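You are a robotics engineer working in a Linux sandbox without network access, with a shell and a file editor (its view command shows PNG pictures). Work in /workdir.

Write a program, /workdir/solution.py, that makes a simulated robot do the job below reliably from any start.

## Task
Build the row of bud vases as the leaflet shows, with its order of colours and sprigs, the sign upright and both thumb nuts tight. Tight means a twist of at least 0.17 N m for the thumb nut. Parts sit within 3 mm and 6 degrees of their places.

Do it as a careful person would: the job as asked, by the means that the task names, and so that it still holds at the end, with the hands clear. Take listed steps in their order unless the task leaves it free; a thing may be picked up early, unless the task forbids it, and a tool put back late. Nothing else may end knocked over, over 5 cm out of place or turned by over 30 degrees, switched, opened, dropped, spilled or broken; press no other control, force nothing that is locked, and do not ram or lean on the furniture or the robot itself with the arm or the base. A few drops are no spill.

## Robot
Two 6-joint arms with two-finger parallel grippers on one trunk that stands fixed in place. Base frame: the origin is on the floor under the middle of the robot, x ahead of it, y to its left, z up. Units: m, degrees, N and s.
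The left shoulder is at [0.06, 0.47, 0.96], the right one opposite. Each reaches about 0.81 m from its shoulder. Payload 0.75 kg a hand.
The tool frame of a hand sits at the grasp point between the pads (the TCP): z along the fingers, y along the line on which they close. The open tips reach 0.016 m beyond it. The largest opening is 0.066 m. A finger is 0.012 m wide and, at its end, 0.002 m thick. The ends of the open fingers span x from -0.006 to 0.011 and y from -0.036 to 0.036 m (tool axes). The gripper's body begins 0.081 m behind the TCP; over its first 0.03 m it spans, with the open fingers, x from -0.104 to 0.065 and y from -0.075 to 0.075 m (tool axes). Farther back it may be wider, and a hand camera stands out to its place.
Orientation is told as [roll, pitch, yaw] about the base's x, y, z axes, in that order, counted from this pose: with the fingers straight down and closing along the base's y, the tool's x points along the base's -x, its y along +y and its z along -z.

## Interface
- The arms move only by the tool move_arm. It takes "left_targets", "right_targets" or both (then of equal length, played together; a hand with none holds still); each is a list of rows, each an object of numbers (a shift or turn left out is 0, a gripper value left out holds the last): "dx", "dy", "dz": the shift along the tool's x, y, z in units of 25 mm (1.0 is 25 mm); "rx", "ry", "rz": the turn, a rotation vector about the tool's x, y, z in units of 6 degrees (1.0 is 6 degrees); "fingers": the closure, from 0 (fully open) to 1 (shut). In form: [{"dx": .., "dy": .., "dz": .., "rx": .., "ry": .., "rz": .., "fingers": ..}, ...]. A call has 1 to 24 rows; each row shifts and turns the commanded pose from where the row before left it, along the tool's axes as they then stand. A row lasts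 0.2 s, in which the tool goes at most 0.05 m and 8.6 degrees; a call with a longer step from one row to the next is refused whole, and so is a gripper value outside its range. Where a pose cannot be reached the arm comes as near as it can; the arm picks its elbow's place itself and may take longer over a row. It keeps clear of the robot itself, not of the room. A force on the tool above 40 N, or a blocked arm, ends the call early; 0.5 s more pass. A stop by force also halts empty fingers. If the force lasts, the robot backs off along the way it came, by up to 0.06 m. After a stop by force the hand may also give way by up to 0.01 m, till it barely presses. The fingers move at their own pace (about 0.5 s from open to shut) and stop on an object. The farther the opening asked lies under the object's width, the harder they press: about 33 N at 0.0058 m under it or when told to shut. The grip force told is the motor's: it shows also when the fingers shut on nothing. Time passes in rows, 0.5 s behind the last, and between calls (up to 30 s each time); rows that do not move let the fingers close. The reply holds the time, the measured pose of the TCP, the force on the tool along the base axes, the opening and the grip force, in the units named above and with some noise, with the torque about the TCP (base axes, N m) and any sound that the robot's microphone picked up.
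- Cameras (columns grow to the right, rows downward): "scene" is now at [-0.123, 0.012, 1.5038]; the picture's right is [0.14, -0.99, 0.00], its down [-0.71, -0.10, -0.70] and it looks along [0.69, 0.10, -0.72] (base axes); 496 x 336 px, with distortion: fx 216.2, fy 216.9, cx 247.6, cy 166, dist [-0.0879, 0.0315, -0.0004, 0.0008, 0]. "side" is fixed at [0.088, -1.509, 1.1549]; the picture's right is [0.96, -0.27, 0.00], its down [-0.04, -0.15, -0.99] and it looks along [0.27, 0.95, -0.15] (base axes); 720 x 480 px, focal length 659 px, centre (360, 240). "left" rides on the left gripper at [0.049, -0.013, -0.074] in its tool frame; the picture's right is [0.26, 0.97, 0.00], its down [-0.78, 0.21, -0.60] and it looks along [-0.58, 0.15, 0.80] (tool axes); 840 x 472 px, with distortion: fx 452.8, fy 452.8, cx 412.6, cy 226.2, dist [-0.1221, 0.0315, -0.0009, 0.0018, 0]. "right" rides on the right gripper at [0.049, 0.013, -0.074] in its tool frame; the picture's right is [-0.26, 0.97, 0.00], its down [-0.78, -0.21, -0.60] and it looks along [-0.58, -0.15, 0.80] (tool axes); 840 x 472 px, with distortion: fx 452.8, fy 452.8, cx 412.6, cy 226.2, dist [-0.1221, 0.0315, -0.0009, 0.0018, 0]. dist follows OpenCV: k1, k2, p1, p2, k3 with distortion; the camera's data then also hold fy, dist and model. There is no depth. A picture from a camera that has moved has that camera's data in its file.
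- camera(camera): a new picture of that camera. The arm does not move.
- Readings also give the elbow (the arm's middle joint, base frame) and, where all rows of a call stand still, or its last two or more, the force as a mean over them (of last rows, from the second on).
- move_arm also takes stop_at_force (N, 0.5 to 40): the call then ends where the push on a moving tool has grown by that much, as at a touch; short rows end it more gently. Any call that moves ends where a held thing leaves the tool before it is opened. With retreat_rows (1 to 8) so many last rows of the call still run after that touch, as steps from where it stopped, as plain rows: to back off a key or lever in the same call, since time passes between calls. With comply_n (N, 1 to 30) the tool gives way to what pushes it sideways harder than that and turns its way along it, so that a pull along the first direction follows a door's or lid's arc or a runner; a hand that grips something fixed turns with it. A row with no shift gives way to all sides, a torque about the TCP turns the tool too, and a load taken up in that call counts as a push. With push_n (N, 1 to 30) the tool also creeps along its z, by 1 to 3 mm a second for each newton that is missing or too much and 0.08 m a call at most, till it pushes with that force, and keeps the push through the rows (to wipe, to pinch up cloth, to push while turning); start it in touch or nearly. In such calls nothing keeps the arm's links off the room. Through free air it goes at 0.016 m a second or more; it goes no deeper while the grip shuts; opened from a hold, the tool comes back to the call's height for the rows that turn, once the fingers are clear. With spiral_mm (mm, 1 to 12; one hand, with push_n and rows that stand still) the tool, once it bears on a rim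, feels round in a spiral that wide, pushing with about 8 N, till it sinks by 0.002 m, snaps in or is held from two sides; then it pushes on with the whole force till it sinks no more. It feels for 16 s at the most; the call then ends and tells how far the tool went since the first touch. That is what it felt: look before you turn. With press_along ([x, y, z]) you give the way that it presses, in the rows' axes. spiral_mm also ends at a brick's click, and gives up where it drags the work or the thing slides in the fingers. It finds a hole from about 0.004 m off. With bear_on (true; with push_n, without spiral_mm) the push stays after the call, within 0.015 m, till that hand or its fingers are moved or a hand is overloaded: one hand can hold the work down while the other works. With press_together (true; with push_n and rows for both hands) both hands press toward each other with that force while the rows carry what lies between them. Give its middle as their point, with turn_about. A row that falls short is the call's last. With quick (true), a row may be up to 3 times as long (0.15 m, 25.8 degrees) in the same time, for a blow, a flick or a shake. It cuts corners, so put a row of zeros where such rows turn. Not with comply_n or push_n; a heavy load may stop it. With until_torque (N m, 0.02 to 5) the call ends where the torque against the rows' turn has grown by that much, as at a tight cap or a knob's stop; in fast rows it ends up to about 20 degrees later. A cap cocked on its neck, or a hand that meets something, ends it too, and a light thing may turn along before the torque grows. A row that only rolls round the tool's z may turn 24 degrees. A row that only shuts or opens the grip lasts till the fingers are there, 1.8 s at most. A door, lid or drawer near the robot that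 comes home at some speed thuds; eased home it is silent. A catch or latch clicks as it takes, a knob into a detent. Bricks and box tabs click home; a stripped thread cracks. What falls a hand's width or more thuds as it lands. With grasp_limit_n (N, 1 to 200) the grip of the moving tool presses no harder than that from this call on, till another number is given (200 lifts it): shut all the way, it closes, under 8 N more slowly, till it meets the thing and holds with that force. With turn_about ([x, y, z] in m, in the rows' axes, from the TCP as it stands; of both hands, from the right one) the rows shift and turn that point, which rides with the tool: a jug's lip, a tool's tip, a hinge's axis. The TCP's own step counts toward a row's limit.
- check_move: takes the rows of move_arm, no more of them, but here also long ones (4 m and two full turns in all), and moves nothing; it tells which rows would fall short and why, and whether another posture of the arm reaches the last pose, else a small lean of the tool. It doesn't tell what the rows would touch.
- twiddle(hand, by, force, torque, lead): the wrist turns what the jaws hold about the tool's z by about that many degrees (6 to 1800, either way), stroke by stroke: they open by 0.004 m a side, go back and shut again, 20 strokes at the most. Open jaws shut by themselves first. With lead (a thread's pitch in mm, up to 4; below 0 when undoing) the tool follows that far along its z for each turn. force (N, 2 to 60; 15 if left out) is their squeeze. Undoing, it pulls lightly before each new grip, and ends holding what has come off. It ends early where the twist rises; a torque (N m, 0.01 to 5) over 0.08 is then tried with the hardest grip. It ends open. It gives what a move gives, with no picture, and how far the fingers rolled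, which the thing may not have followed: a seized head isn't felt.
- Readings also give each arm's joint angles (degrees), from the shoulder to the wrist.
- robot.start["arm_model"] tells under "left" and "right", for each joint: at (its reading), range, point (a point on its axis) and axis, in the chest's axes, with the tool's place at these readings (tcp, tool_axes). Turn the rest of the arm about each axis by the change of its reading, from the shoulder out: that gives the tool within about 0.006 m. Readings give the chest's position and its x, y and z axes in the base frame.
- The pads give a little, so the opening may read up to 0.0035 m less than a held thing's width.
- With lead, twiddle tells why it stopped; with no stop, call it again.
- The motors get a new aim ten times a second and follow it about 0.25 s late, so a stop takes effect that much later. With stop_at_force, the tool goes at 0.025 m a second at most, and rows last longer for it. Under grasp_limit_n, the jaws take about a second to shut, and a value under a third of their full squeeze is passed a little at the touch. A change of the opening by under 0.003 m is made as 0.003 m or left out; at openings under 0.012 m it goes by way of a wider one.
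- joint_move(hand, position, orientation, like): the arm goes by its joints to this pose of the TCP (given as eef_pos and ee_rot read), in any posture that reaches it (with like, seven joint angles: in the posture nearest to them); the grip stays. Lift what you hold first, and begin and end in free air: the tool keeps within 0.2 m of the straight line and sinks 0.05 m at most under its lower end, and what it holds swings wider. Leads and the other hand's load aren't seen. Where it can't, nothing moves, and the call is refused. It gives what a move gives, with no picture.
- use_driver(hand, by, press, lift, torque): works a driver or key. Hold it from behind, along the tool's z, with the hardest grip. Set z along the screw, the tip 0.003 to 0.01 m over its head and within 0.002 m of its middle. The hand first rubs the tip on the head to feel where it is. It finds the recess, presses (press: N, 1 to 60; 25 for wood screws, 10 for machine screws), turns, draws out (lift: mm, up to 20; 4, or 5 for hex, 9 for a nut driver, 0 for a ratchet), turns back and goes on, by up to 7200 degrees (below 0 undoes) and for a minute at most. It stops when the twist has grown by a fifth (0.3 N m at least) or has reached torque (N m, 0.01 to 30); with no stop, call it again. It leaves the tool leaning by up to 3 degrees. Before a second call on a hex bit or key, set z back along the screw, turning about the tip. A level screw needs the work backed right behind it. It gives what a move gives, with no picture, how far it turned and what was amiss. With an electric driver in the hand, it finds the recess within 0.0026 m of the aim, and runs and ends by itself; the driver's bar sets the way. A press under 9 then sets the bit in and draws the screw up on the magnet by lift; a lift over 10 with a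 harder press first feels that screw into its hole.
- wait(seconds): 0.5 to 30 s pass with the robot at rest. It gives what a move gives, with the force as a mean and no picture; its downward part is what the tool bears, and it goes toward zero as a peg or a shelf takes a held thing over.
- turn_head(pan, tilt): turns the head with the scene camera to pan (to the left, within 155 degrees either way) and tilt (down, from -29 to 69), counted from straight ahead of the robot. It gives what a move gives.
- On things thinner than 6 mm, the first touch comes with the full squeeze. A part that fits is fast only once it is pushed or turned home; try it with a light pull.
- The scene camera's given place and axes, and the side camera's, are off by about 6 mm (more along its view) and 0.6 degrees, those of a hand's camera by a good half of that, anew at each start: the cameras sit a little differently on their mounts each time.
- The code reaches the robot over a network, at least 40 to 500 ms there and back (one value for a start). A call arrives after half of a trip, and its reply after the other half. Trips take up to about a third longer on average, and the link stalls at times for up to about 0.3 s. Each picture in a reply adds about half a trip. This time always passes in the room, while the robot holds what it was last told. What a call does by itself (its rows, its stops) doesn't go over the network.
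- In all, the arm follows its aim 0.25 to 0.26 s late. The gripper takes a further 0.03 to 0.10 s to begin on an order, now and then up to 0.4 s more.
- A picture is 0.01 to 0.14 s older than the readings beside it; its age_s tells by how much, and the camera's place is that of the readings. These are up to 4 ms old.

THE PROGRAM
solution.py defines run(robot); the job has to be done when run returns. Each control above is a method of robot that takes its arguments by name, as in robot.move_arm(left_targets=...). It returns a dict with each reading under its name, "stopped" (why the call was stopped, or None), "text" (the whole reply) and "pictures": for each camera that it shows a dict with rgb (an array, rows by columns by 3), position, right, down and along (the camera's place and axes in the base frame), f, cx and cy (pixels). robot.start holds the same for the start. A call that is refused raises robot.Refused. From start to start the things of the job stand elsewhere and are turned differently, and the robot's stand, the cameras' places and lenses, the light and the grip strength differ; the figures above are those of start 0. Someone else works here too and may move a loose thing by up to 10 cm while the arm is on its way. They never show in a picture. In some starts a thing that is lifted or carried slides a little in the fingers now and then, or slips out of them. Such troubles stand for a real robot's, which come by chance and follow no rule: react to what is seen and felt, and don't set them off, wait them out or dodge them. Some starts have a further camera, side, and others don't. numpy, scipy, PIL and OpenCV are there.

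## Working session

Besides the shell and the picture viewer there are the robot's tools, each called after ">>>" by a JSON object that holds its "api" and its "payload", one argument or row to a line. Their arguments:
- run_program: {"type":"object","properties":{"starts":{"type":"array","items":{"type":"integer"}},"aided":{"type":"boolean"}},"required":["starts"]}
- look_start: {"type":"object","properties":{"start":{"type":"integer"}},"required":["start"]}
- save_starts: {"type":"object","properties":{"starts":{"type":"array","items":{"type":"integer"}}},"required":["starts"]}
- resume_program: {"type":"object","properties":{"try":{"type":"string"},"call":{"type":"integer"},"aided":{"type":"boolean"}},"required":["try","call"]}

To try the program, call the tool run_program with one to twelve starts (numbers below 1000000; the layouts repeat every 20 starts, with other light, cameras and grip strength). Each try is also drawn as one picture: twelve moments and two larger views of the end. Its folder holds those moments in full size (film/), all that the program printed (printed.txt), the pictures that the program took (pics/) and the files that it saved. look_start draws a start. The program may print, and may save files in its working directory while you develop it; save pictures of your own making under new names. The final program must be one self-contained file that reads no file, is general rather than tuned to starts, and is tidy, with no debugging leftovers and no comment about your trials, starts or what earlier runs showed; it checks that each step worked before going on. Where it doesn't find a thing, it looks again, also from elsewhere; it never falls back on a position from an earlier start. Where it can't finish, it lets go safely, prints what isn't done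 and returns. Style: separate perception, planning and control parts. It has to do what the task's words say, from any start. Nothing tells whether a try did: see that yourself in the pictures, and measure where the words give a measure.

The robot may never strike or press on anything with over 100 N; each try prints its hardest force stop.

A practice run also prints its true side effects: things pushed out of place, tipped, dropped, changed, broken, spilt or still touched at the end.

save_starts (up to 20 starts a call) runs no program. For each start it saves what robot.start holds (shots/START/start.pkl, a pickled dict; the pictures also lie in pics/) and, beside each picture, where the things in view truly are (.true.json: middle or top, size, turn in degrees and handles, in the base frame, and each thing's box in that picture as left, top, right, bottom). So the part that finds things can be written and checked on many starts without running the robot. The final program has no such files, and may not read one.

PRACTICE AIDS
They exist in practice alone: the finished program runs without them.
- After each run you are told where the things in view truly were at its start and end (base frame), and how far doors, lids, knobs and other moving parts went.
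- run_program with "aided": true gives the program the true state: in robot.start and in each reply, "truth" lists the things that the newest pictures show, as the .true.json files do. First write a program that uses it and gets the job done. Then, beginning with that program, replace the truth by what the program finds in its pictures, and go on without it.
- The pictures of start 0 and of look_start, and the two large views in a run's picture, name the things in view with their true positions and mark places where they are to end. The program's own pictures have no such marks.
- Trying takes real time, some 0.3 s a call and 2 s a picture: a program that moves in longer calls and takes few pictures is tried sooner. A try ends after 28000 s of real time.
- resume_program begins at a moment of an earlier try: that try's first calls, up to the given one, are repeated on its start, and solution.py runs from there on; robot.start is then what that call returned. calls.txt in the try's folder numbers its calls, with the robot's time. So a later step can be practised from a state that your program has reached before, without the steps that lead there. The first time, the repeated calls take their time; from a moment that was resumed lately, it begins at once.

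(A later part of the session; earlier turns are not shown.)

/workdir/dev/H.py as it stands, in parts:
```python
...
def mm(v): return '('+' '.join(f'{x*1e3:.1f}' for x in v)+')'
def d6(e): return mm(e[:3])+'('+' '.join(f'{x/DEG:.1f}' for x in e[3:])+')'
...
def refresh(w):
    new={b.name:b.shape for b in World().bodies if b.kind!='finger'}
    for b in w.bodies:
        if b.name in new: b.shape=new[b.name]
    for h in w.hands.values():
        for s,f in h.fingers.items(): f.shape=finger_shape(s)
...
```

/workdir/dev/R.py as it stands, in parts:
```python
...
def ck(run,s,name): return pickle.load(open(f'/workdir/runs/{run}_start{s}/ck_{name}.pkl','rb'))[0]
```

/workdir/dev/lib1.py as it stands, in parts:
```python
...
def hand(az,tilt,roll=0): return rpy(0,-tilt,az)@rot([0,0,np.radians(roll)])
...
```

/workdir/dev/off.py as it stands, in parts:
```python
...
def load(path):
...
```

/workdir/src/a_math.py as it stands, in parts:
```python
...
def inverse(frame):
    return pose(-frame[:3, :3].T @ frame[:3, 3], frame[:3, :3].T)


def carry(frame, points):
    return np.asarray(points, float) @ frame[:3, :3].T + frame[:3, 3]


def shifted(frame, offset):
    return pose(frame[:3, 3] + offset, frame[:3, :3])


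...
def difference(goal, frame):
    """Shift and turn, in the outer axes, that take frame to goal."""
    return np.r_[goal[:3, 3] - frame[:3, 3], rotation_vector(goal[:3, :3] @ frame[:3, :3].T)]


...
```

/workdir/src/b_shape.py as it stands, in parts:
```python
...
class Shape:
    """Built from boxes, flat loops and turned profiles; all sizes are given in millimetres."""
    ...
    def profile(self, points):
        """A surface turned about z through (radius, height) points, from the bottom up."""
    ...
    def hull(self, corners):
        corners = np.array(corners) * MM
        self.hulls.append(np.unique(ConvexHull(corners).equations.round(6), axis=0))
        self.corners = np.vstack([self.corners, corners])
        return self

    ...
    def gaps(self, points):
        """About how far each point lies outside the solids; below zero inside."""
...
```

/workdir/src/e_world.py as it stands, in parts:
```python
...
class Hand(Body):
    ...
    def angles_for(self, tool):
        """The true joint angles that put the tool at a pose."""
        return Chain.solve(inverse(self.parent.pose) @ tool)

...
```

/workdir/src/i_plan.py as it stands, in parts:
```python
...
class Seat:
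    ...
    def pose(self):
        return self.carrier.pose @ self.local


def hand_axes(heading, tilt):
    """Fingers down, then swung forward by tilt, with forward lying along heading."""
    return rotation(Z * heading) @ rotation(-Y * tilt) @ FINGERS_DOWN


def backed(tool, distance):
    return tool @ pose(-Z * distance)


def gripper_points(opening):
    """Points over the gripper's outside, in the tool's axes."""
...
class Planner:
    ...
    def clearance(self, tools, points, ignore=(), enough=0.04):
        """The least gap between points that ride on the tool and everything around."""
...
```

```bash
cd /workdir; cat src/i_plan.py src/j_control.py
```

```text
# =====================================================================================
# Planning: viewpoints, grips and routes
# =====================================================================================

PAD = np.array([0.003, 0, 0.010])  # where the fingers bear, in the tool's axes
ANY_TURN = tuple(range(0, 360, 15))
QUARTER_TURNS = (0, 90, 180, 270)


@dataclass
class Handling:
    """How a kind of part is gripped, in millimetres, newtons and degrees, in its own axes."""
    width: float
    opening: float
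    force: float
    spots: tuple
    headings: tuple
    tilts: tuple    # the best one first
    turns: tuple    # those about its upright axis that leave it as good as before
    feet: tuple = ((0, 0, 0),)


HANDLING = {
    "post": Handling(18, 36, 30, ((0, 0, 66),), QUARTER_TURNS, (15, 0, 30, 45, 60), QUARTER_TURNS),
    "vase": Handling(17.6, 34, 20, ((0, 0, 82),), ANY_TURN, (25, 15, 35, 45, 55, 65), ANY_TURN),
    "sign": Handling(5, 12, 20, ((0, 0, 27),), (90, 270), (8, 0, 15, 22, 30), (0,),
                     ((0, 33, 0), (0, -33, 0))),
    "rail": Handling(38, 54, 35, ((0, 0, 8), (0, 54, 8), (0, -54, 8)), (90, 270),
                     (20, 10, 30, 35, 40, 45), (0, 180), ((0, 177, 0), (0, -177, 0))),
    "nut": Handling(24, 42, 20, ((0, 0, 9),), ANY_TURN, (0,), ANY_TURN),
    "sprig": Handling(4, 20, 8, ((0, 0, 105), (0, 0, 115)), ANY_TURN, (65, 55, 75, 85), ANY_TURN),
}


@dataclass
class Grip:
    hand: Hand
    tool: np.ndarray   # in the part's axes
    turn: np.ndarray   # of the part against the axes of its goal


@dataclass
class Seat:
    """Where a part belongs: it enters depth above its home, and is pressed there with force."""
    carrier: Body
    local: np.ndarray
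    depth: float
    force: float

    @property
    def pose(self):
        return self.carrier.pose @ self.local


def hand_axes(heading, tilt):
    """Fingers down, then swung forward by tilt, with forward lying along heading."""
    return rotation(Z * heading) @ rotation(-Y * tilt) @ FINGERS_DOWN


def backed(tool, distance):
    return tool @ pose(-Z * distance)


def gripper_points(opening):
    """Points over the gripper's outside, in the tool's axes."""
    points = []
    for sign in (1, -1):
        sections = finger_sections(sign) * MM + Y * sign * opening / 2
        sections = np.concatenate([sections, (sections + np.roll(sections, 1, axis=1)) / 2], axis=1)
        points += [*np.linspace(sections[0], sections[1], 9), *np.linspace(*sections[2:], 3)]
    for low, high in GRIPPER_BLOCKS:
        block = lattice(*(np.linspace(a, b, (b - a) // 22 + 2) for a, b in zip(low, high)))
        points.append(block[((block == low) | (block == high)).any(1)] * MM)
    return np.vstack(points)


class Planner:
    LEAST_ELBOW = 34 * DEG

    def __init__(self, world):
        self.world = world

    def strain(self, hand, tool):
        """Zero for an easy posture, growing toward the arm's limits, infinite beyond them."""
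        _, _, elbow, forearm, pitch, roll = np.abs(hand.angles_for(tool))
        if (elbow < self.LEAST_ELBOW or not 14 * DEG < pitch < 118 * DEG
                or forearm > 115 * DEG or roll > 150 * DEG):
            return np.inf
        return (max(0, 3 - elbow / (20 * DEG)) ** 2 + max(0, 2.3 - pitch / (15 * DEG)) ** 2
                + 0.15 * forearm ** 2 + 0.15 * roll ** 2)

    def clearance(self, tools, points, ignore=(), enough=0.04):
        """The least gap between points that ride on the tool and everything around."""
        points = np.vstack([carry(tool, points) for tool in tools])
        for body in [self.world.surroundings, *self.world.things()]:
            if body not in ignore:
                local = carry(inverse(body.pose), points)
                corners = body.shape.corners
                near = ((local > corners.min(0) - enough) & (local < corners.max(0) + enough)).all(1)
                if near.any():
                    enough = min(enough, body.shape.gaps(local[near]).min())
                if enough < 0:
                    break
        return enough

    def viewpoint(self, hand, target, distance, swing=0.0, tilt=0.0):
        """The tool pose that shows target clear of the fingers; swing counts from the arm's line."""
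        outward = target - hand.shoulder
        axes = hand_axes(np.arctan2(outward[1], outward[0]) + swing, tilt)
        sight = unit((-0.45, 0.12 * SIDES[hand.side], 0.9))
        return pose(target - axes @ (hand.camera.local[:3, 3] + distance * sight), axes)

    def viewpoint_near(self, hand, target, distance, swing=0, tilt=20):
        """The reachable, clear viewpoint that differs least from the one asked for, in degrees."""
        changes = lattice(np.arange(0, 0.3, 0.02), around(60, 15), around(45, 15))
        for farther, swung, tilted in changes[np.argsort(np.abs(changes) @ (500, 1, 1))]:
            tool = self.viewpoint(hand, target, distance + farther, (swing + swung) * DEG, (tilt + tilted) * DEG)
            if self.strain(hand, tool) < 3 and self.clearance([tool], gripper_points(FULL_OPENING)) > 0.018:
                return tool
        return None

    def grip(self, part, goal, hands, rise, handling=None):
        """The best way for one hand to take a part to its goal, coming down from rise above it."""
        handling, best, least = handling or HANDLING[part.kind], None, np.inf
        points, start = gripper_points(handling.opening * MM), part.pose
        pad = PAD * (part.kind != "nut", 1, 1)

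        def cheapest(hand, tools, ignore):
            strains = [max(self.strain(hand, shifted(tool, Z * up)) for up in (0, rise))
                       + 0.3 * self.strain(hand, backed(tool, 0.05)) for tool in tools]
            choice, cost = None, np.inf
            for k in np.argsort(strains):
                if strains[k] >= min(cost, least):
                    break
                way = [backed(tools[k], back) for back in (0, 0.02, 0.05)]
                gap = self.clearance(way, points, ignore, 0.012)
                gap = self.clearance([shifted(tools[k], Z * rise * up) for up in (0.5, 1)],
                                     points, [part], gap)
                total = strains[k] + 3 * (1 - gap / 0.012) ** 2 if gap > 1.5 * MM else np.inf
                if total < cost:
                    choice, cost = k, total
            return choice, cost

        turns = [pose(axes=rotation(Z * turn * DEG)) for turn in handling.turns]
        free = handling.headings == handling.turns
        groups = [handling.headings] if free else [[heading] for heading in handling.headings]
        for hand, spot, tilt, headings in itertools.product(hands, handling.spots, handling.tilts, groups):
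            tools = [pose(np.array(spot) * MM, hand_axes(heading * DEG, tilt * DEG)) @ pose(-pad)
                     for heading in headings]
            taken, taking = cheapest(hand, [start @ tool for tool in tools], ())
            if taken is None:
                continue
            turned, placing = cheapest(hand, [goal @ turn @ tools[taken] for turn in turns], [part])
            cost = (taking + placing + ((tilt - handling.tilts[0]) / 30) ** 2
                    + length(np.subtract(spot, handling.spots[0])) / 30)
            if cost < least:
                best, least = Grip(hand, tools[taken], turns[turned]), cost
        return best

    def straight(self, hand, start, goal, step):
        """Joint angles along a straight line, at most step apart."""
        gap = difference(goal, start)
        count = int(max(length(gap[:3]), length(gap[3:]) * 0.3) / step) + 1
        path = [hand.angles_for(blend(start, goal, (k + 1) / count)) for k in range(count)]
        for angles in path:
            angles[2] = max(angles[2], self.LEAST_ELBOW - 8 * DEG)
        return path

    def route(self, hand, goal, margin):
        """Joint angles up, across and down to a tool pose, as low as the things between allow."""
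        start, held, points = hand.pose, self.world.held_by(hand), gripper_points(hand.opening)
        if held:
            points = np.vstack([points, carry(held.local, held.shape.surface())])
        needed = 0.8 * self.clearance([start, goal], points, [held], margin)
        lowest, best = max(start[2, 3], goal[2, 3]), None
        for height in [0, *(lowest + np.arange(0, 0.22, 0.02))]:
            first, last = (shifted(end, Z * max(0, height - end[2, 3])) for end in (start, goal))
            up = self.straight(hand, start, first, 0.02)
            down = self.straight(hand, last, last, 1) + self.straight(hand, last, goal, 0.02)
            count = int(np.abs((down[0] - up[-1]) * (0.7, 0.7, 0.5, 0.3, 0.3, 0.3)).max() / 0.02) + 2
            path = [*up, *np.linspace(up[-1], down[0], count)[1:-1], *down]
            gap = self.clearance([hand.tool_at(angles) for angles in path], points, [held], margin)
            if best is None or gap > best[0] + MM:
                best = gap, path
            if gap >= needed > 0:
                return path
        return best[1] if best[0] > 0 else None


# =====================================================================================
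# Control: the link to the robot, and moves of its soft arms
# =====================================================================================

class Setback(Exception):
    """A step did not work out; the text says what was seen or felt."""


class Link:
    """Passes calls to the robot and keeps the world model's hands in step with the replies."""

    def __init__(self, robot, world):
        self.robot, self.world, self.readings = robot, world, {}
        self._take(robot.start)
        self.mounts = {}
        for side in SIDES:
            picture = Picture(self.robot.camera(camera=side)["pictures"][side])
            self.mounts[side] = inverse(self.told_pose(side)) @ picture.told_pose

    def call(self, name, **arguments):
        try:
            return self._take(getattr(self.robot, name)(**arguments))
        except self.robot.Refused as refusal:
            raise Setback(f"{name} was refused: {refusal}") from refusal

    def picture(self, camera):
        picture = Picture(self.robot.camera(camera=camera)["pictures"][camera])
        if camera in SIDES:
            hand = self.world.hands[camera]
            hand.read(picture.told_pose @ inverse(self.mounts[camera]), hand.opening)
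        else:
            self.world.head.local = picture.told_pose
        return picture

    def told_pose(self, side):
        turn = Rotation.from_euler("xyz", self.readings[f"{side}_ee_rot"], degrees=True)
        return pose(self.readings[f"{side}_eef_pos"], turn.as_matrix() @ FINGERS_DOWN)

    def _take(self, reply):
        self.readings.update({key: value for key, value in reply.items() if key != "pictures"})
        for side, hand in self.world.hands.items():
            hand.read(self.told_pose(side), self.readings[f"{side}_grip_width"])
        return reply


class Lead:
    """How far each joint must be aimed past its goal against sag and friction, learnt as it moves."""

    # Degrees for each joint: fixed, for a N m of load, for the way it moves, and for both together.
    USUAL = np.array([[0, 0, 0.28, 0], [0, -0.13, 0.2, 0.06], [0, -0.14, 0.38, 0],
                      [0, -0.3, 0.12, 0], [0, -0.5, 0.12, 0], [0, 0, 0.28, 0]])
    DOUBT = np.array([[0.05, 0, 0.06, 0], [0.15, 0.02, 0.1, 0.01], [0.15, 0.03, 0.1, 0.01],
                      [0.05, 0.2, 0.05, 0.1], [0.05, 0.2, 0.05, 0.1], [0.1, 0, 0.1, 0]])

    def __init__(self):
        self.weights = self.USUAL.copy()
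        self.covariances = np.array([np.diag(row ** 2) for row in self.DOUBT])

    def predict(self, loads, senses):
        return (self.weights * self._terms(loads, senses)).sum(1) * DEG

    def learn(self, loads, senses, misses, noise):
        self.loosen(0.03)
        for k in np.flatnonzero(senses):
            terms = self._terms(loads, senses)[k]
            share = self.covariances[k] @ terms
            gain = share / (terms @ share + noise ** 2)
            self.weights[k] += gain * np.clip(misses[k] / DEG, -0.8, 0.8)
            self.covariances[k] -= np.outer(gain, share)

    def loosen(self, degrees):
        self.covariances[:, 0, 0] += degrees ** 2

    @staticmethod
    def _terms(loads, senses):
        return np.c_[np.ones(6), loads, senses, senses * np.abs(loads)]


class Arm:
    STIFFNESS = np.array([43, 265, 227, 78, 60, 10.4])  # N m for a radian
    ROW_UNITS = spread(25, 6)
    ROW_GRAIN = spread(0.1, 0.1)
    ROW_KEYS = ("dx", "dy", "dz", "rx", "ry", "rz")
    ROWS_A_CALL = 24

    def __init__(self, link, planner, hand):
        self.link, self.planner, self.hand, self.side = link, planner, hand, hand.side
        self.aim = link.told_pose(self.side)
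        self.aim_known = False
        self.lead = Lead()

    @property
    def angles(self):
        return self.hand.chain.angles

    def travel(self, goal, margin=0.02, opening=None):
        if not self.aim_known:
            self.take_aim()
        path = self.planner.route(self.hand, goal, margin)
        if path is None:
            raise Setback(f"the {self.side} hand has no clear way")
        self.follow(path, opening)
        if length(goal[:3, 3] - self.hand.position) > 0.025:
            raise Setback(f"the {self.side} hand did not get where it was sent")

    def slide(self, goal, step=0.01, **options):
        self.follow(self.planner.straight(self.hand, self.hand.pose, goal, step), **options)

    def settle(self, goal, tolerance, points=(PAD,), tries=6):
        """Nudges the hand till points given in its axes are within tolerance of their places."""
        for _ in range(tries):
            misses = carry(goal, points) - carry(self.hand.pose, points)
            if np.linalg.norm(misses * (1, 1, 0.6), axis=1).max() < tolerance:
                return
            self.slide(goal)

    def follow(self, path, opening=None, push=None):
        """Drives through true joint angles; push, a force on the work, marks a move in touch."""
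        aims, last, senses = [], self.angles, np.zeros(6)
        for angles in path:
            steps = angles - last
            moved = np.abs(steps) > 0.04 * DEG
            senses, last = np.where(moved, np.sign(steps), senses), np.where(moved, angles, last)
            aims.append(self._aim_for(angles, senses, push))
        self._send(aims + aims[-1:], opening)
        if push is None:
            noise = 0.13 + 0.05 * np.abs(steps).max() / DEG
            self.lead.learn(self.hand.loads, senses, path[-1] - self.angles, noise)

    def roll(self, angle, pace, **options):
        """Turns the wrist alone, by at most pace a row; tells whether the turn was cut short."""
        count = int(abs(angle) / pace) + 1
        step = round(angle / count / DEG, 1) * DEG
        rows = [{"rz": step / self.ROW_UNITS[5]}] * count
        self.aim = self.aim @ level_pose(0, 0, 0, step * count)
        stopped = self.link.call("move_arm", **{f"{self.side}_targets": rows}, **options)["stopped"]
        if stopped:
            self.guess_aim()
        return bool(stopped)

    def relax(self):
        """Aims so that the hand stays where it is and presses on nothing."""
        self._send([self._aim_for(self.angles)])

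    def set_fingers(self, opening, force=None):
        options = {} if force is None else {"grasp_limit_n": force}
        self._send([self._aim_for(self.angles)] * (2 if force is None else 5), opening, **options)

    def take_aim(self):
        """Rows count on from the robot's own aim, which only a move to a named pose tells."""
        aim = self._aim_for(self.angles)
        turn = Rotation.from_matrix(aim[:3, :3] @ FINGERS_DOWN).as_euler("xyz", degrees=True)
        self.link.call("joint_move", hand=self.side, position=aim[:3, 3].tolist(),
                       orientation=turn.tolist(), like=self.link.readings[f"{self.side}_joint angles"])
        self.aim, self.aim_known = aim, True

    def guess_aim(self):
        self.aim, self.aim_known = self._aim_for(self.angles), False

    def _aim_for(self, angles, senses=np.zeros(6), push=None):
        chain = Chain(angles)
        loads = Chain(angles - self.hand.errors[:6]).loads()
        lead = self.lead.predict(loads, senses)
        if push is not None:
            lead += push @ chain.jacobian(carry(chain.tool, PAD))[:3] / self.STIFFNESS
        return shifted(Chain(angles - self.hand.misreading(loads) + lead).tool, self.hand.shoulder)

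    def _send(self, aims, opening=None, **options):
        rows = []
        for aim in aims:
            start, gap = self.aim, difference(aim, self.aim)
            count = int(max(length(gap[:3]) / 0.048, length(gap[3:]) / (8.2 * DEG))) + 1
            for k in range(count):
                step = difference(inverse(self.aim) @ blend(start, aim, (k + 1) / count), np.eye(4))
                step = np.rint(step / self.ROW_GRAIN) * self.ROW_GRAIN
                rows.append(dict(zip(self.ROW_KEYS, (step / self.ROW_UNITS).round(7).tolist())))
                self.aim = self.aim @ displaced(np.eye(4), step)
        if opening is not None:
            rows[0]["fingers"] = float(np.clip(1 - opening / FULL_OPENING, 0, 1))
        for first in range(0, len(rows), self.ROWS_A_CALL):
            targets = {f"{self.side}_targets": rows[first:first + self.ROWS_A_CALL]}
            stopped = self.link.call("move_arm", **targets, **options)["stopped"]
            if stopped:
                self.guess_aim()
                raise Setback(f"the {self.side} arm was stopped: {stopped}")
```

```bash
cd /workdir; cat src/k_job.py; cat dev/H.py dev/S.py dev/R.py dev/lg.sh dev/mv.sh; cat solution.py
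```

```text
# =====================================================================================
# The job
# =====================================================================================

class Job:
    def __init__(self, robot):
        self.world = World()
        self.link = Link(robot, self.world)
        self.eyes = Eyes(self.link, self.world)
        self.planner = Planner(self.world)
        self.arms = {hand: Arm(self.link, self.planner, hand) for hand in self.world.hands.values()}

    def park(self, hand):
        rest = pose(hand.shoulder + (0.26, 0.04 * SIDES[hand.side], 0.06), FINGERS_DOWN)
        if length(rest[:3, 3] - hand.position) > 0.05:
            self.arms[hand].travel(rest, 0.04)

    def use(self, hand):
        for other in self.arms:
            if other is not hand:
                self.park(other)
        return self.arms[hand]

    def survey(self):
        world = self.world
        for hand in self.arms:
            self.park(hand)
        self.link.call("turn_head", pan=0, tilt=48)
        self.eyes.find_tray()
        self.eyes.expect_in_racks()
        for hand in self.arms:
            arm, sign = self.use(hand), SIDES[hand.side]
            for x, y, distance, swing, tilt, opening in (
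                    (-10, 310, 0.38, 0, 0, 66), (-50, 310, 0.32, 35, 15, 66), (-30, 130, 0.30, -25, 0, 66),
                    (-68, -20, 0.26, 10, 30, 45), (-68, 120, 0.22, 45, 10, 45)):
                target = world.tray.at(x, sign * y, 25)[:3, 3]
                arm.travel(self.planner.viewpoint(hand, target, distance, sign * swing * DEG, tilt * DEG),
                           0.04, opening * MM)
                view = self.eyes.look(hand, at_fingers=True)
                for part in world.vases + world.nuts:
                    if not part.located and (part in world.vases) == (sign > 0):
                        self.eyes.find_standing(view, part)

    def pick(self, part, grip, rise):
        world, handling, hand = self.world, HANDLING[part.kind], grip.hand
        arm = self.use(hand)
        arm.travel(backed(part.pose @ grip.tool, 0.05), opening=max(handling.opening, 40) * MM)
        self.eyes.look(hand)
        arm.slide(backed(part.pose @ grip.tool, 0.02), opening=max(handling.opening, 20) * MM)
        arm.slide(part.pose @ grip.tool)
        self.eyes.look(hand)
        arm.settle(part.pose @ grip.tool, 0.9 * MM)
        arm.set_fingers(0, handling.force)
        local = inverse(hand.pose) @ part.pose
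        world.put(part, hand, local, spread((0.7, 0.7, 0.7), (0.7, 1, 1.5)), hand.pose @ pose(PAD))
        self.check_hold(hand)
        arm.slide(shifted(hand.pose, part.pose[:3, 2] * rise), 0.006)
        self.check_hold(hand)

    def check_hold(self, hand):
        part, pad = self.world.held_by(hand), hand.pose @ pose(PAD)
        self.world.unsettle(part, spread(0.2, 0.2), pad)
        view = self.eyes.look(hand)
        view.refit(part, (spread((2, 0.3, 2), (1, 3, 1)), spread((6, 0.5, 6), (2, 10, 2))), pad)
        log("   hold", hand.opening, d6(difference(part.local, inverse(self.grip.tool))))

    def insert(self, part, grip, seat):
        arm, feet = self.arms[grip.hand], np.array(HANDLING[part.kind].feet) * MM

        def above(height, aside=0):
            return shifted(seat.pose @ grip.turn, Z * height + aside) @ inverse(part.local)

        def height():
            log("   at", *map(mm, carry(part.pose, feet) - carry(seat.pose @ grip.turn, feet)))
            return (carry(part.pose, feet) - carry(seat.pose @ grip.turn, feet))[:, 2].max()

        def lower(aside):
            stalls = 0
            while (left := height()) > 1.8 * MM and stalls < 2:
                stride = 5.5 * MM if left > seat.depth - 15 * MM else 20 * MM
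                goal = max(left - stride, -MM)
                arm.slide(above(goal, aside), stride / 2.5, push=np.zeros(3))
                if height() > max(goal + 2 * MM, 1.8 * MM):
                    self.wiggle(arm, above(height() - MM, aside), feet, (1.3 + 0.7 * stalls) * MM, 2 + stalls)
                stalls = stalls + 1 if height() > left - MM else 0
            return stalls < 2

        arm.travel(above(seat.depth + 0.016))
        self.check_hold(grip.hand)
        for attempt in range(10):
            aside = rotation(Z * attempt * 2.4) @ X * 0.5 * MM * np.sqrt(max(attempt - 1, 0))
            arm.settle(above(seat.depth + 2.5 * MM, aside), 0.8 * MM, carry(part.local, feet))
            if lower(aside):
                arm.slide(above(height()), push=-Z * seat.force)
            self.world.unsettle(self.world.base, spread((0.5, 0.5, 0), (0, 0, 0.2)))
            self.check_hold(grip.hand)
            if height() < 2.2 * MM:
                return
            arm.slide(above(seat.depth + 4 * MM), 5 * MM, push=np.zeros(3))
        raise Setback(f"the {part.name} did not enter its place")

    def wiggle(self, arm, tool, feet, radius, force):
        path, reach = [], np.abs(feet).max()
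        for angle in np.linspace(0, 4 * np.pi, 13)[1:]:
            turn = 0.7 * np.sin(1.5 * angle) / reach if reach else 0
            step = np.array([np.cos(angle), np.sin(angle), 0, 0, 0, turn]) * np.sin(angle / 4) * radius
            path.append(arm.hand.angles_for(displaced(tool, step)))
        arm.follow(path, push=-Z * force)

    def release(self, part, seat):
        hand = part.parent
        arm = self.arms[hand]
        arm.relax()
        arm.set_fingers(HANDLING[part.kind].opening * MM)
        self.world.put(part, seat.carrier, seat.local @ self.grip.turn, spread((0.7, 0.7, 0.5), (0.5, 0.5, 1)))
        arm.slide(backed(hand.pose, 0.05))
        view = self.eyes.look(hand)
        view.refit(part, (spread(2, 2), spread(6, 5)))
        log("   released", d6(difference(part.pose, seat.pose @ self.grip.turn)), view.evidence[part])

    def move(self, part, seat, rise=0.03):
        self.grip = grip = self.planner.grip(part, seat.pose, list(self.arms), max(rise, seat.depth + 0.016))
        log(part.name, grip.hand.side, "tilt", round(180 - tilt_of(grip.tool) / DEG), mm(grip.tool[:3, 3]))
        self.pick(part, grip, rise)
        self.insert(part, grip, seat)
        self.release(part, seat)
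"""dev harness: logging robot, overlays, checkpoints"""
import S
from S import *
import traceback,gzip
class D: calls=0;looks=0;log=None;job=None;truth=None;clock=0;pics=0
def log(*a): print(*a,file=D.log,flush=True)
def mm(v): return '('+' '.join(f'{x*1e3:.1f}' for x in v)+')'
def d6(e): return mm(e[:3])+'('+' '.join(f'{x/DEG:.1f}' for x in e[3:])+')'
S.log=log;S.mm=mm;S.d6=d6
class Spy:
    def __init__(s,r): s.r=r;s.start=r.start;s.Refused=r.Refused
    def __reduce__(s): return (int,())
    def __getattr__(s,n):
        def f(**k):
            try: o=getattr(s.r,n)(**k)
            except s.r.Refused as e: D.calls+=1;log('REFUSED',n,e);raise
            D.calls+=1;D.clock=o.get('clock',D.clock)
            if o.get('truth'): D.truth=o['truth']
            if n=='camera': D.data=o['pictures'][k['camera']]
            extra={a:b for a,b in o.items() if not a.startswith(('left','right','chest','head')) and a not in('text','pictures','truth','clock','taken','stopped')}
            if o.get('stopped') or extra or n=='twiddle': log(f'#{D.calls}',n,o.get('stopped'),extra)
            print(D.calls,n,o['text'].replace('\n',' | '),file=D.text,flush=True)
            return o
        return f
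def save_view(v,before):
    D.looks+=1;im=overlay(v,2 if v.camera.name=='scene' else 1);cv2.imwrite(f'v{D.looks:03d}.jpg',im)
    ev=' '.join(f"{b.name.replace(' vase','').replace(' ','')[:5]}:{e.samples},{e.edges*100:.0f},{e.colour*100:.0f}" for b,e in v.evidence.items() if (e.samples>=12 and not e.confirms and b.kind!='rack'))
    log(f'  v{D.looks} #{D.calls} {v.camera.name[0]}',ev)
def hook():
    look=Eyes.look;ft=Eyes.find_tray;pic=Link.picture
    def picture(s,c):
        p=pic(s,c);d=dict(D.data);d['rgb']=cv2.imencode('.jpg',d['rgb'],[cv2.IMWRITE_JPEG_QUALITY,98,cv2.IMWRITE_JPEG_SAMPLING_FACTOR,cv2.IMWRITE_JPEG_SAMPLING_FACTOR_444])[1]
        with gzip.open(f'w{D.looks+1:03d}.gz','wb',1) as f: pickle.dump((s.world,c,d),f)
        return p
    def l(s,*a,**k): v=look(s,*a,**k);save_view(v,None);return v
    def t(s,*a,**k): v=ft(s,*a,**k);save_view(v,None);return v
    fo=Arm.follow
    def follow(s,path,*a,**k):
        q0=s.angles;tr=s.lead.weights.copy();a0=s.aim;se=np.zeros(6);last=q0
        for p in path: mv=np.abs(p-last)>.04*DEG;se=np.where(mv,np.sign(p-last),se);last=np.where(mv,p,last)
        held=s.hand.world.held_by(s.hand)
        try: return fo(s,path,*a,**k)
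        finally:
            cmd=lambda a:Chain.solve(shifted(a,-s.hand.shoulder))+s.hand.misreading(s.hand.loads)
            pickle.dump(dict(side=s.side,call=D.calls,q0=q0,path=np.array(path),q=s.angles,c0=cmd(a0),c=cmd(s.aim),senses=se,held=held and held.kind,trim=tr,push=k.get('push'),loads=s.hand.loads),D.moves);D.moves.flush()
    Arm.follow=follow;D.moves=open('moves.pkl','wb')
    Eyes.look=l;Eyes.find_tray=t;Link.picture=picture
def checkpoint(name):
    pickle.dump((D.job,D.calls,D.looks),open(f'ck_{name}.pkl','wb'));log(f'== {name} call {D.calls} t {D.clock}')
def refresh(w):
    new={b.name:b.shape for b in World().bodies if b.kind!='finger'}
    for b in w.bodies:
        if b.name in new: b.shape=new[b.name]
    for h in w.hands.values():
        for s,f in h.fingers.items(): f.shape=finger_shape(s)
def main(robot,script,resume=None):
    D.log=open('log.txt','w');D.text=open('text.txt','w');hook();spy=Spy(robot)
    try:
        if resume:
            s=os.getcwd().split('start')[-1].split('_')[0]
            D.job,D.calls,D.looks=pickle.load(open(glob.glob(f'/workdir/runs/{resume[0]}_start{s}/ck_{resume[1]}.pkl')[0],'rb'));D.job.link.robot=spy;refresh(D.job.world)
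            for a in D.job.arms.values():
                if not hasattr(a,'lead'): a.lead=Lead();a.aim_known=False
        else: D.job=Job(spy)
        script(D.job)
    except Exception: log(traceback.format_exc());print('EXC')
    log('end call',D.calls,'t',D.clock)
"""loads the src parts into this namespace, with drawing helpers"""
import glob,pickle,sys,os,time,json
for f in sorted(glob.glob('/workdir/src/*.py')): exec(compile(open(f).read(),f,'exec'))
np.set_printoptions(suppress=True,linewidth=220,precision=2)
def overlay(view,sc=1,flip=True,bodies=None):
    im=((view.picture.rgb[...,::-1]/255.)**.75*255).astype(np.uint8)
    e=cv2.morphologyEx(view.picture.free,cv2.MORPH_GRADIENT,np.ones((2,2)));im[e>0]=(160,100,0)
    im=cv2.resize(im,None,fx=sc,fy=sc,interpolation=cv2.INTER_CUBIC if sc>1 else cv2.INTER_AREA)
    B=bodies or view.world.things();s=view._sample(B,5/sc)
    for u,o in zip(s.pixels,s.owners):
        ev=view.evidence.get(B[o],Evidence())
        cv2.circle(im,tuple(np.rint(((u+.5)*sc-.5)*8).astype(int)),7,(0,255,0) if ev.confirms else (0,0,255),-1,cv2.LINE_AA,3)
    return np.ascontiguousarray(im[::-1,::-1]) if flip and view.camera.name!='scene' else im
def evtext(view): return ' '.join(f"{b.name.replace(' vase','').replace(' ','')[:6]}:{e.samples},{e.edges*100:.0f},{e.colour*100:.0f}" for b,e in view.evidence.items() if e.samples)
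from H import *
from plot import grid
D.log=sys.stdout
def rl(run,s,k):
    w,c,d=pickle.load(gzip.open(f'/workdir/runs/{run}_start{s}/w{k:03d}.gz'));d['rgb']=cv2.imdecode(d['rgb'],1)
    v=View(w,w.scene_camera if c=='scene' else w.hands[c].camera,Picture(d));return w,v,w.hands.get(c)
def ck(run,s,name): return pickle.load(open(f'/workdir/runs/{run}_start{s}/ck_{name}.pkl','rb'))[0]
#!/bin/bash
# lg.sh run start
grep -v '^  v[0-9]* #[0-9]* . $' /workdir/runs/$1_start$2/log.txt
#!/bin/bash
# mv.sh run start scale cols k...
r=$1;s=$2;sc=$3;c=$4;shift 4
python3 /workdir/dev/mont.py /workdir/dev/m.png $c $sc 0 $(for k in "$@"; do printf "/workdir/runs/${r}_start${s}/v%03d.jpg " $k; done)
import sys; sys.path.insert(0,'/workdir/dev')
from H import *
def script(j):
    w=j.world;R=w.hands['right'];p=w.posts[1]
    def st(t): log(t,mm(R.at(0,0,19)[:3,3]-p.at(0,0,92.5)[:3,3]),j.link.readings['right_wrist_torque'][2],R.opening,j.link.readings['right_grasp_force'],round(R.readings[5]/DEG,1))
    j.link.call('move_arm',right_targets=[{'fingers':1}]*3,grasp_limit_n=30);st('hard')
    for k in range(12):
        s=j.link.call('move_arm',right_targets=[{'rz':.7}]*7,until_torque=.1)['stopped'];st('turn')
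        if s: break
    for k in range(2): j.link.call('move_arm',right_targets=[{'rz':0}]*2);st('still')
    for k in range(16):
        s=j.link.call('move_arm',right_targets=[{'rz':.25 if k<12 else 1}])['stopped'];st('step')
        if s: break
def run(robot): main(robot,script,('017','snug'))
```

View /workdir/start0/pics/000_scene.png

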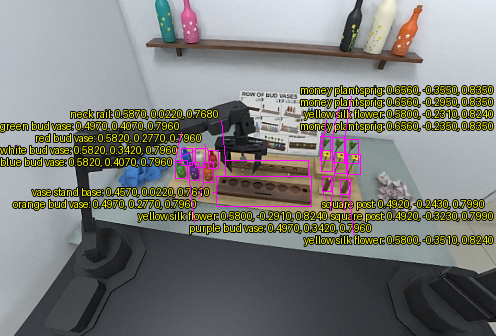

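View /workdir/start0/pics/000_side.png

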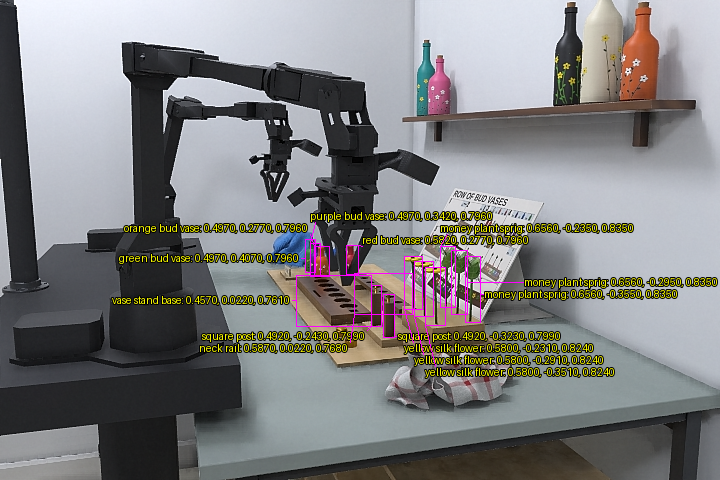

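```bash
cd /workdir; cat dev/t9.py; ls runs; cat shots/3/pics/*scene*.true.json | python3 -c "
import json,sys
d=json.load(sys.stdin)
for t in (d if isinstance(d,list) else d['things']): print(t)" | cut -c1-330
```

```text
from R import *
j=ck('014',3,'railed');w=j.world;refresh(w);R=w.hands['right'];P=j.planner
pts=gripper_points(.016)
def table(p,ign,hs,h=112,hand=R):
    print('     ',' '.join(f'{x:5d}' for x in hs))
    for t in (35,45,55,65,75,85,95):
        row=[]
        for x in hs:
            T=pose(p+Z*h*MM,hand_axes(x*DEG,t*DEG))@pose(-PAD);s=max(P.strain(hand,T),P.strain(hand,shifted(T,Z*.09)))
            row.append(f'{P.clearance([T,backed(T,.03)],pts,ign)*1e3:4.0f}'+('x' if s==np.inf else ' '))
        print(f'{t:5d}',' '.join(row))
S_=w.sprigs
for k in (2,1,0): print('plant',k,mm(S_[k].position));table(S_[k].position,S_[k:3],range(-15,121,10))
for k in (0,1,2): print('vase',k);table(w.vases[k].position+Z*.004,[],range(30,101,10))
002_start0
003_start0
003_start5
004_start1
004_start5
004_start8
005_start2
006_start1
007_start1
008_start2
008_start3
009_start3
010_start3
011_start3
012_start3
013_start3
014_start3
015_start3
016_start3
017_start3
018_start3
{'name': 'vase stand base', 'centre': [0.457, 0.022, 0.761], 'size': [0.4, 0.09, 0.024], 'yaw': -90.0, 'tilt': 0, 'foot_top_z': [0.749, 0.773], 'box': [194, 161, 310, 186]}
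{'name': 'square post', 'centre': [0.492, -0.243, 0.799], 'size': [0.018, 0.018, 0.1], 'yaw': -90.0, 'tilt': 0, 'foot_top_z': [0.749, 0.849], 'box': [322, 150, 331, 169]}
{'name': 'square post', 'centre': [0.492, -0.323, 0.799], 'size': [0.018, 0.018, 0.1], 'yaw': -90.0, 'tilt': 0, 'foot_top_z': [0.749, 0.849], 'box': [343, 151, 354, 169]}
{'name': 'red bud vase', 'centre': [0.582, 0.277, 0.796], 'size': [0.04, 0.04, 0.094], 'yaw': -90.0, 'tilt': 0, 'foot_top_z': [0.749, 0.843], 'box': [181, 130, 193, 152]}
{'name': 'money plant sprig', 'centre': [0.656, -0.235, 0.835], 'size': [0.038, 0.036, 0.172], 'yaw': -90.0, 'tilt': 3, 'foot_top_z': [0.748, 0.922], 'box': [315, 102, 328, 133]}
{'name': 'orange bud vase', 'centre': [0.497, 0.277, 0.796], 'size': [0.04, 0.04, 0.094], 'yaw': -40.0, 'tilt': 0, 'foot_top_z': [0.749, 0.843], 'box': [176, 147, 190, 170]}
{'name': 'yellow silk flower', 'centre': [0.58, -0.231, 0.824], 'size': [0.038, 0.036, 0.15], 'yaw': -90.0, 'tilt': 3, 'foot_top_z': [0.748, 0.9], 'box': [318, 120, 330, 145]}
{'name': 'white bud vase', 'centre': [0.582, 0.342, 0.796], 'size': [0.04, 0.04, 0.094], 'yaw': 10.0, 'tilt': 0, 'foot_top_z': [0.749, 0.843], 'box': [164, 130, 178, 152]}
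{'name': 'money plant sprig', 'centre': [0.656, -0.295, 0.835], 'size': [0.038, 0.036, 0.172], 'yaw': -90.0, 'tilt': 3, 'foot_top_z': [0.748, 0.922], 'box': [331, 102, 344, 133]}
{'name': 'green bud vase', 'centre': [0.497, 0.407, 0.796], 'size': [0.04, 0.04, 0.094], 'yaw': 60.0, 'tilt': 0, 'foot_top_z': [0.749, 0.843], 'box': [141, 146, 156, 169]}
{'name': 'yellow silk flower', 'centre': [0.58, -0.291, 0.824], 'size': [0.038, 0.036, 0.15], 'yaw': -90.0, 'tilt': 3, 'foot_top_z': [0.748, 0.9], 'box': [335, 120, 347, 146]}
{'name': 'blue bud vase', 'centre': [0.582, 0.407, 0.796], 'size': [0.04, 0.04, 0.094], 'yaw': 110.0, 'tilt': 0, 'foot_top_z': [0.749, 0.843], 'box': [148, 129, 162, 152]}
{'name': 'money plant sprig', 'centre': [0.656, -0.355, 0.835], 'size': [0.038, 0.036, 0.172], 'yaw': -90.0, 'tilt': 3, 'foot_top_z': [0.748, 0.922], 'box': [345, 103, 360, 133]}
{'name': 'purple bud vase', 'centre': [0.497, 0.342, 0.796], 'size': [0.04, 0.04, 0.094], 'yaw': 160.0, 'tilt': 0, 'foot_top_z': [0.749, 0.843], 'box': [159, 146, 173, 169]}
{'name': 'yellow silk flower', 'centre': [0.58, -0.351, 0.824], 'size': [0.038, 0.036, 0.15], 'yaw': -90.0, 'tilt': 3, 'foot_top_z': [0.748, 0.9], 'box': [350, 121, 364, 146]}
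{'name': 'neck rail', 'centre': [0.587, 0.022, 0.768], 'size': [0.39, 0.038, 0.01], 'yaw': -90.0, 'tilt': 0, 'foot_top_z': [0.763, 0.773], 'box': [202, 141, 304, 151]}
```

```bash
cd /workdir; cat > dev/t10.py <<'E'
from R import *
j=ck('014',3,'railed');w=j.world;refresh(w);R=w.hands['right'];P=j.planner
def plant():
    s=Shape(1).profile([(2,1),(2,124)])
    a=np.arange(10)*np.pi/5
    return s.hull([(r*np.cos(t),r*np.sin(t),z) for t in a for r,z in((3,122),(17,142),(20,160),(20,172))])
for s in w.sprigs[:3]: s.shape=plant()
pts=gripper_points(.014)
def table(s,ign,hs,h,hand=R):
    print('  h',h,' '.join(f'{x:9d}' for x in hs))
    for t in (35,45,55,65,75,85):
        row=[]
        for x in hs:
            T=s.pose@pose(Z*h*MM,hand_axes(x*DEG,t*DEG))@pose(-PAD);q=hand.angles_for(shifted(T,Z*.05))
            own=s.shape.gaps(carry(inverse(s.pose)@T,pts)).min()
            row.append(f'{P.clearance([T,backed(T,.03),shifted(T,Z*.02),shifted(T,Z*.04)],pts,ign)*1e3:3.0f}{own*1e3:3.0f}{q[2]/DEG:3.0f}')
        print(f'{t:7d}','|'.join(row))
S_=w.sprigs
for h in (103,112):
  for k in (1,0): print('plant',k,mm(S_[k].position),d6(difference(S_[k].pose,np.eye(4))));table(S_[k],S_[k:3],range(60,101,5),h)
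E
cd dev; python3 t10.py; ls -t *.png | head -3
```

```text
plant 1 (653.0 -296.9 747.7) (653.0 -296.9 747.7)(-1.8 2.2 0.3)
  h 103        60        65        70        75        80        85        90        95       100
     35  -1 -5 55|  5 -4 51| 11 -4 46| 13 -4 39| 17 -4 31| 17 -5 11| 16 -4 11| 11 -5 11|  7 -4 11
     45  -4  1 65|  1  0 61|  2  0 55|  6  0 49|  5  0 41|  5  1 31|  6  1 11|  6  1 11|  3  0 11
     55  -3  5 73| -3  5 68| -1  5 62| -3  5 56| -2  5 48| -2  5 38| -0  5 21|  5  5 11| -1  5 11
     65  -2  6 78| -2  6 73| -2  6 67| -3  6 60| -3  6 52| -2  6 43| -2  6 27|  1  6 11| -8  6 11
     75  -2  6 81| -4  6 76| -4  6 70| -3  6 63| -4  6 55| -4  6 45| -2  6 30| -3  6 11|-14  6 11
     85  -3  6 82| -4  6 77| -0  6 71| -1  6 64| -2  6 56| -1  6 45| -2  6 30| -8  6 11|-18  6 11
plant 0 (652.9 -237.1 747.7) (652.9 -237.1 747.7)(-1.8 2.2 0.3)
  h 103        60        65        70        75        80        85        90        95       100
     35  -1 -5 48|  5 -4 44| 11 -4 38| 13 -4 29| 16 -4 11| 17 -5 11| 16 -4 11| 11 -5 11|  7 -4 11
     45  -4  1 61|  1  0 56|  2  0 51|  5  0 44|  6  0 36|  5  1 20|  6  1 11|  6  1 11|  3  0 11
     55  -3  5 70| -3  5 65| -1  5 60| -3  5 53| -2  5 45| -2  5 34| -0  5 11|  5  5 11| -2  5 11
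     65  -2  6 76| -2  6 71| -2  6 65| -3  6 59| -3  6 51| -2  6 41| -2  6 23| -1  6 11| -8  6 11
     75  -2  6 80| -4  6 75| -4  6 69| -3  6 62| -4  6 54| -4  6 44| -1  6 29| -3  6 11|-14  6 11
     85  -3  6 81| -4  6 76| -2  6 70| -2  6 63| -2  6 55| -2  6 45| -2  6 30| -9  6 11|-20  6 11
plant 1 (653.0 -296.9 747.7) (653.0 -296.9 747.7)(-1.8 2.2 0.3)
  h 112        60        65        70        75        80        85        90        95       100
     35  -1 -6 54|  6 -6 49| 13 -6 44| 16 -6 37| 19 -6 28| 23 -6 11| 18 -6 11| 13 -6 11|  9 -6 11
     45  -2 -3 64|  5 -3 60|  8 -3 54| 10 -3 48| 14 -3 40| 14 -3 28| 14 -3 11| 10 -3 11|  5 -3 11
     55  -4  1 72| -3  1 67|  1  1 62|  2  1 55|  2  1 47|  3  1 37|  2  1 16|  7  1 11|  1  1 11
     65  -3  4 77| -3  4 72| -3  4 67| -1  4 60|  2  4 52|  3  4 42|  3  4 26|  3  4 11| -6  4 11
     75  -3  5 81| -4  5 76| -2  5 70| -3  5 63| -3  5 55|  0  5 44|  3  5 30| -1  5 11|-12  5 11
     85  -3  6 83| -4  6 77| -3  6 71| -4  6 64| -4  6 56| -2  6 45|  3  6 30| -6  6 11|-16  6 11
plant 0 (652.9 -237.1 747.7) (652.9 -237.1 747.7)(-1.8 2.2 0.3)
  h 112        60        65        70        75        80        85        90        95       100
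     35  -1 -6 47|  6 -6 42| 13 -6 36| 16 -6 26| 19 -6 11| 23 -6 11| 18 -6 11| 13 -6 11|  9 -6 11
     45  -2 -3 60|  5 -3 55|  5 -3 50|  9 -3 43| 14 -3 34| 14 -3 11| 14 -3 11| 10 -3 11|  5 -3 11
     55  -4  1 69| -3  1 64| -3  1 59|  2  1 52|  2  1 44|  3  1 33|  2  1 11|  7  1 11|  0  1 11
     65  -3  4 75| -3  4 70| -3  4 65| -1  4 58|  2  4 50|  2  4 40|  2  4 22|  1  4 11| -6  4 11
     75  -3  5 79| -3  5 74| -2  5 69| -3  5 62| -3  5 54| -0  5 44| -2  5 28| -1  5 11|-12  5 11
     85  -3  6 81| -3  6 76| -3  6 70| -4  6 63| -4  6 55| -2  6 45| -4  6 30| -7  6 11|-18  6 11
m.png
m2.png
```

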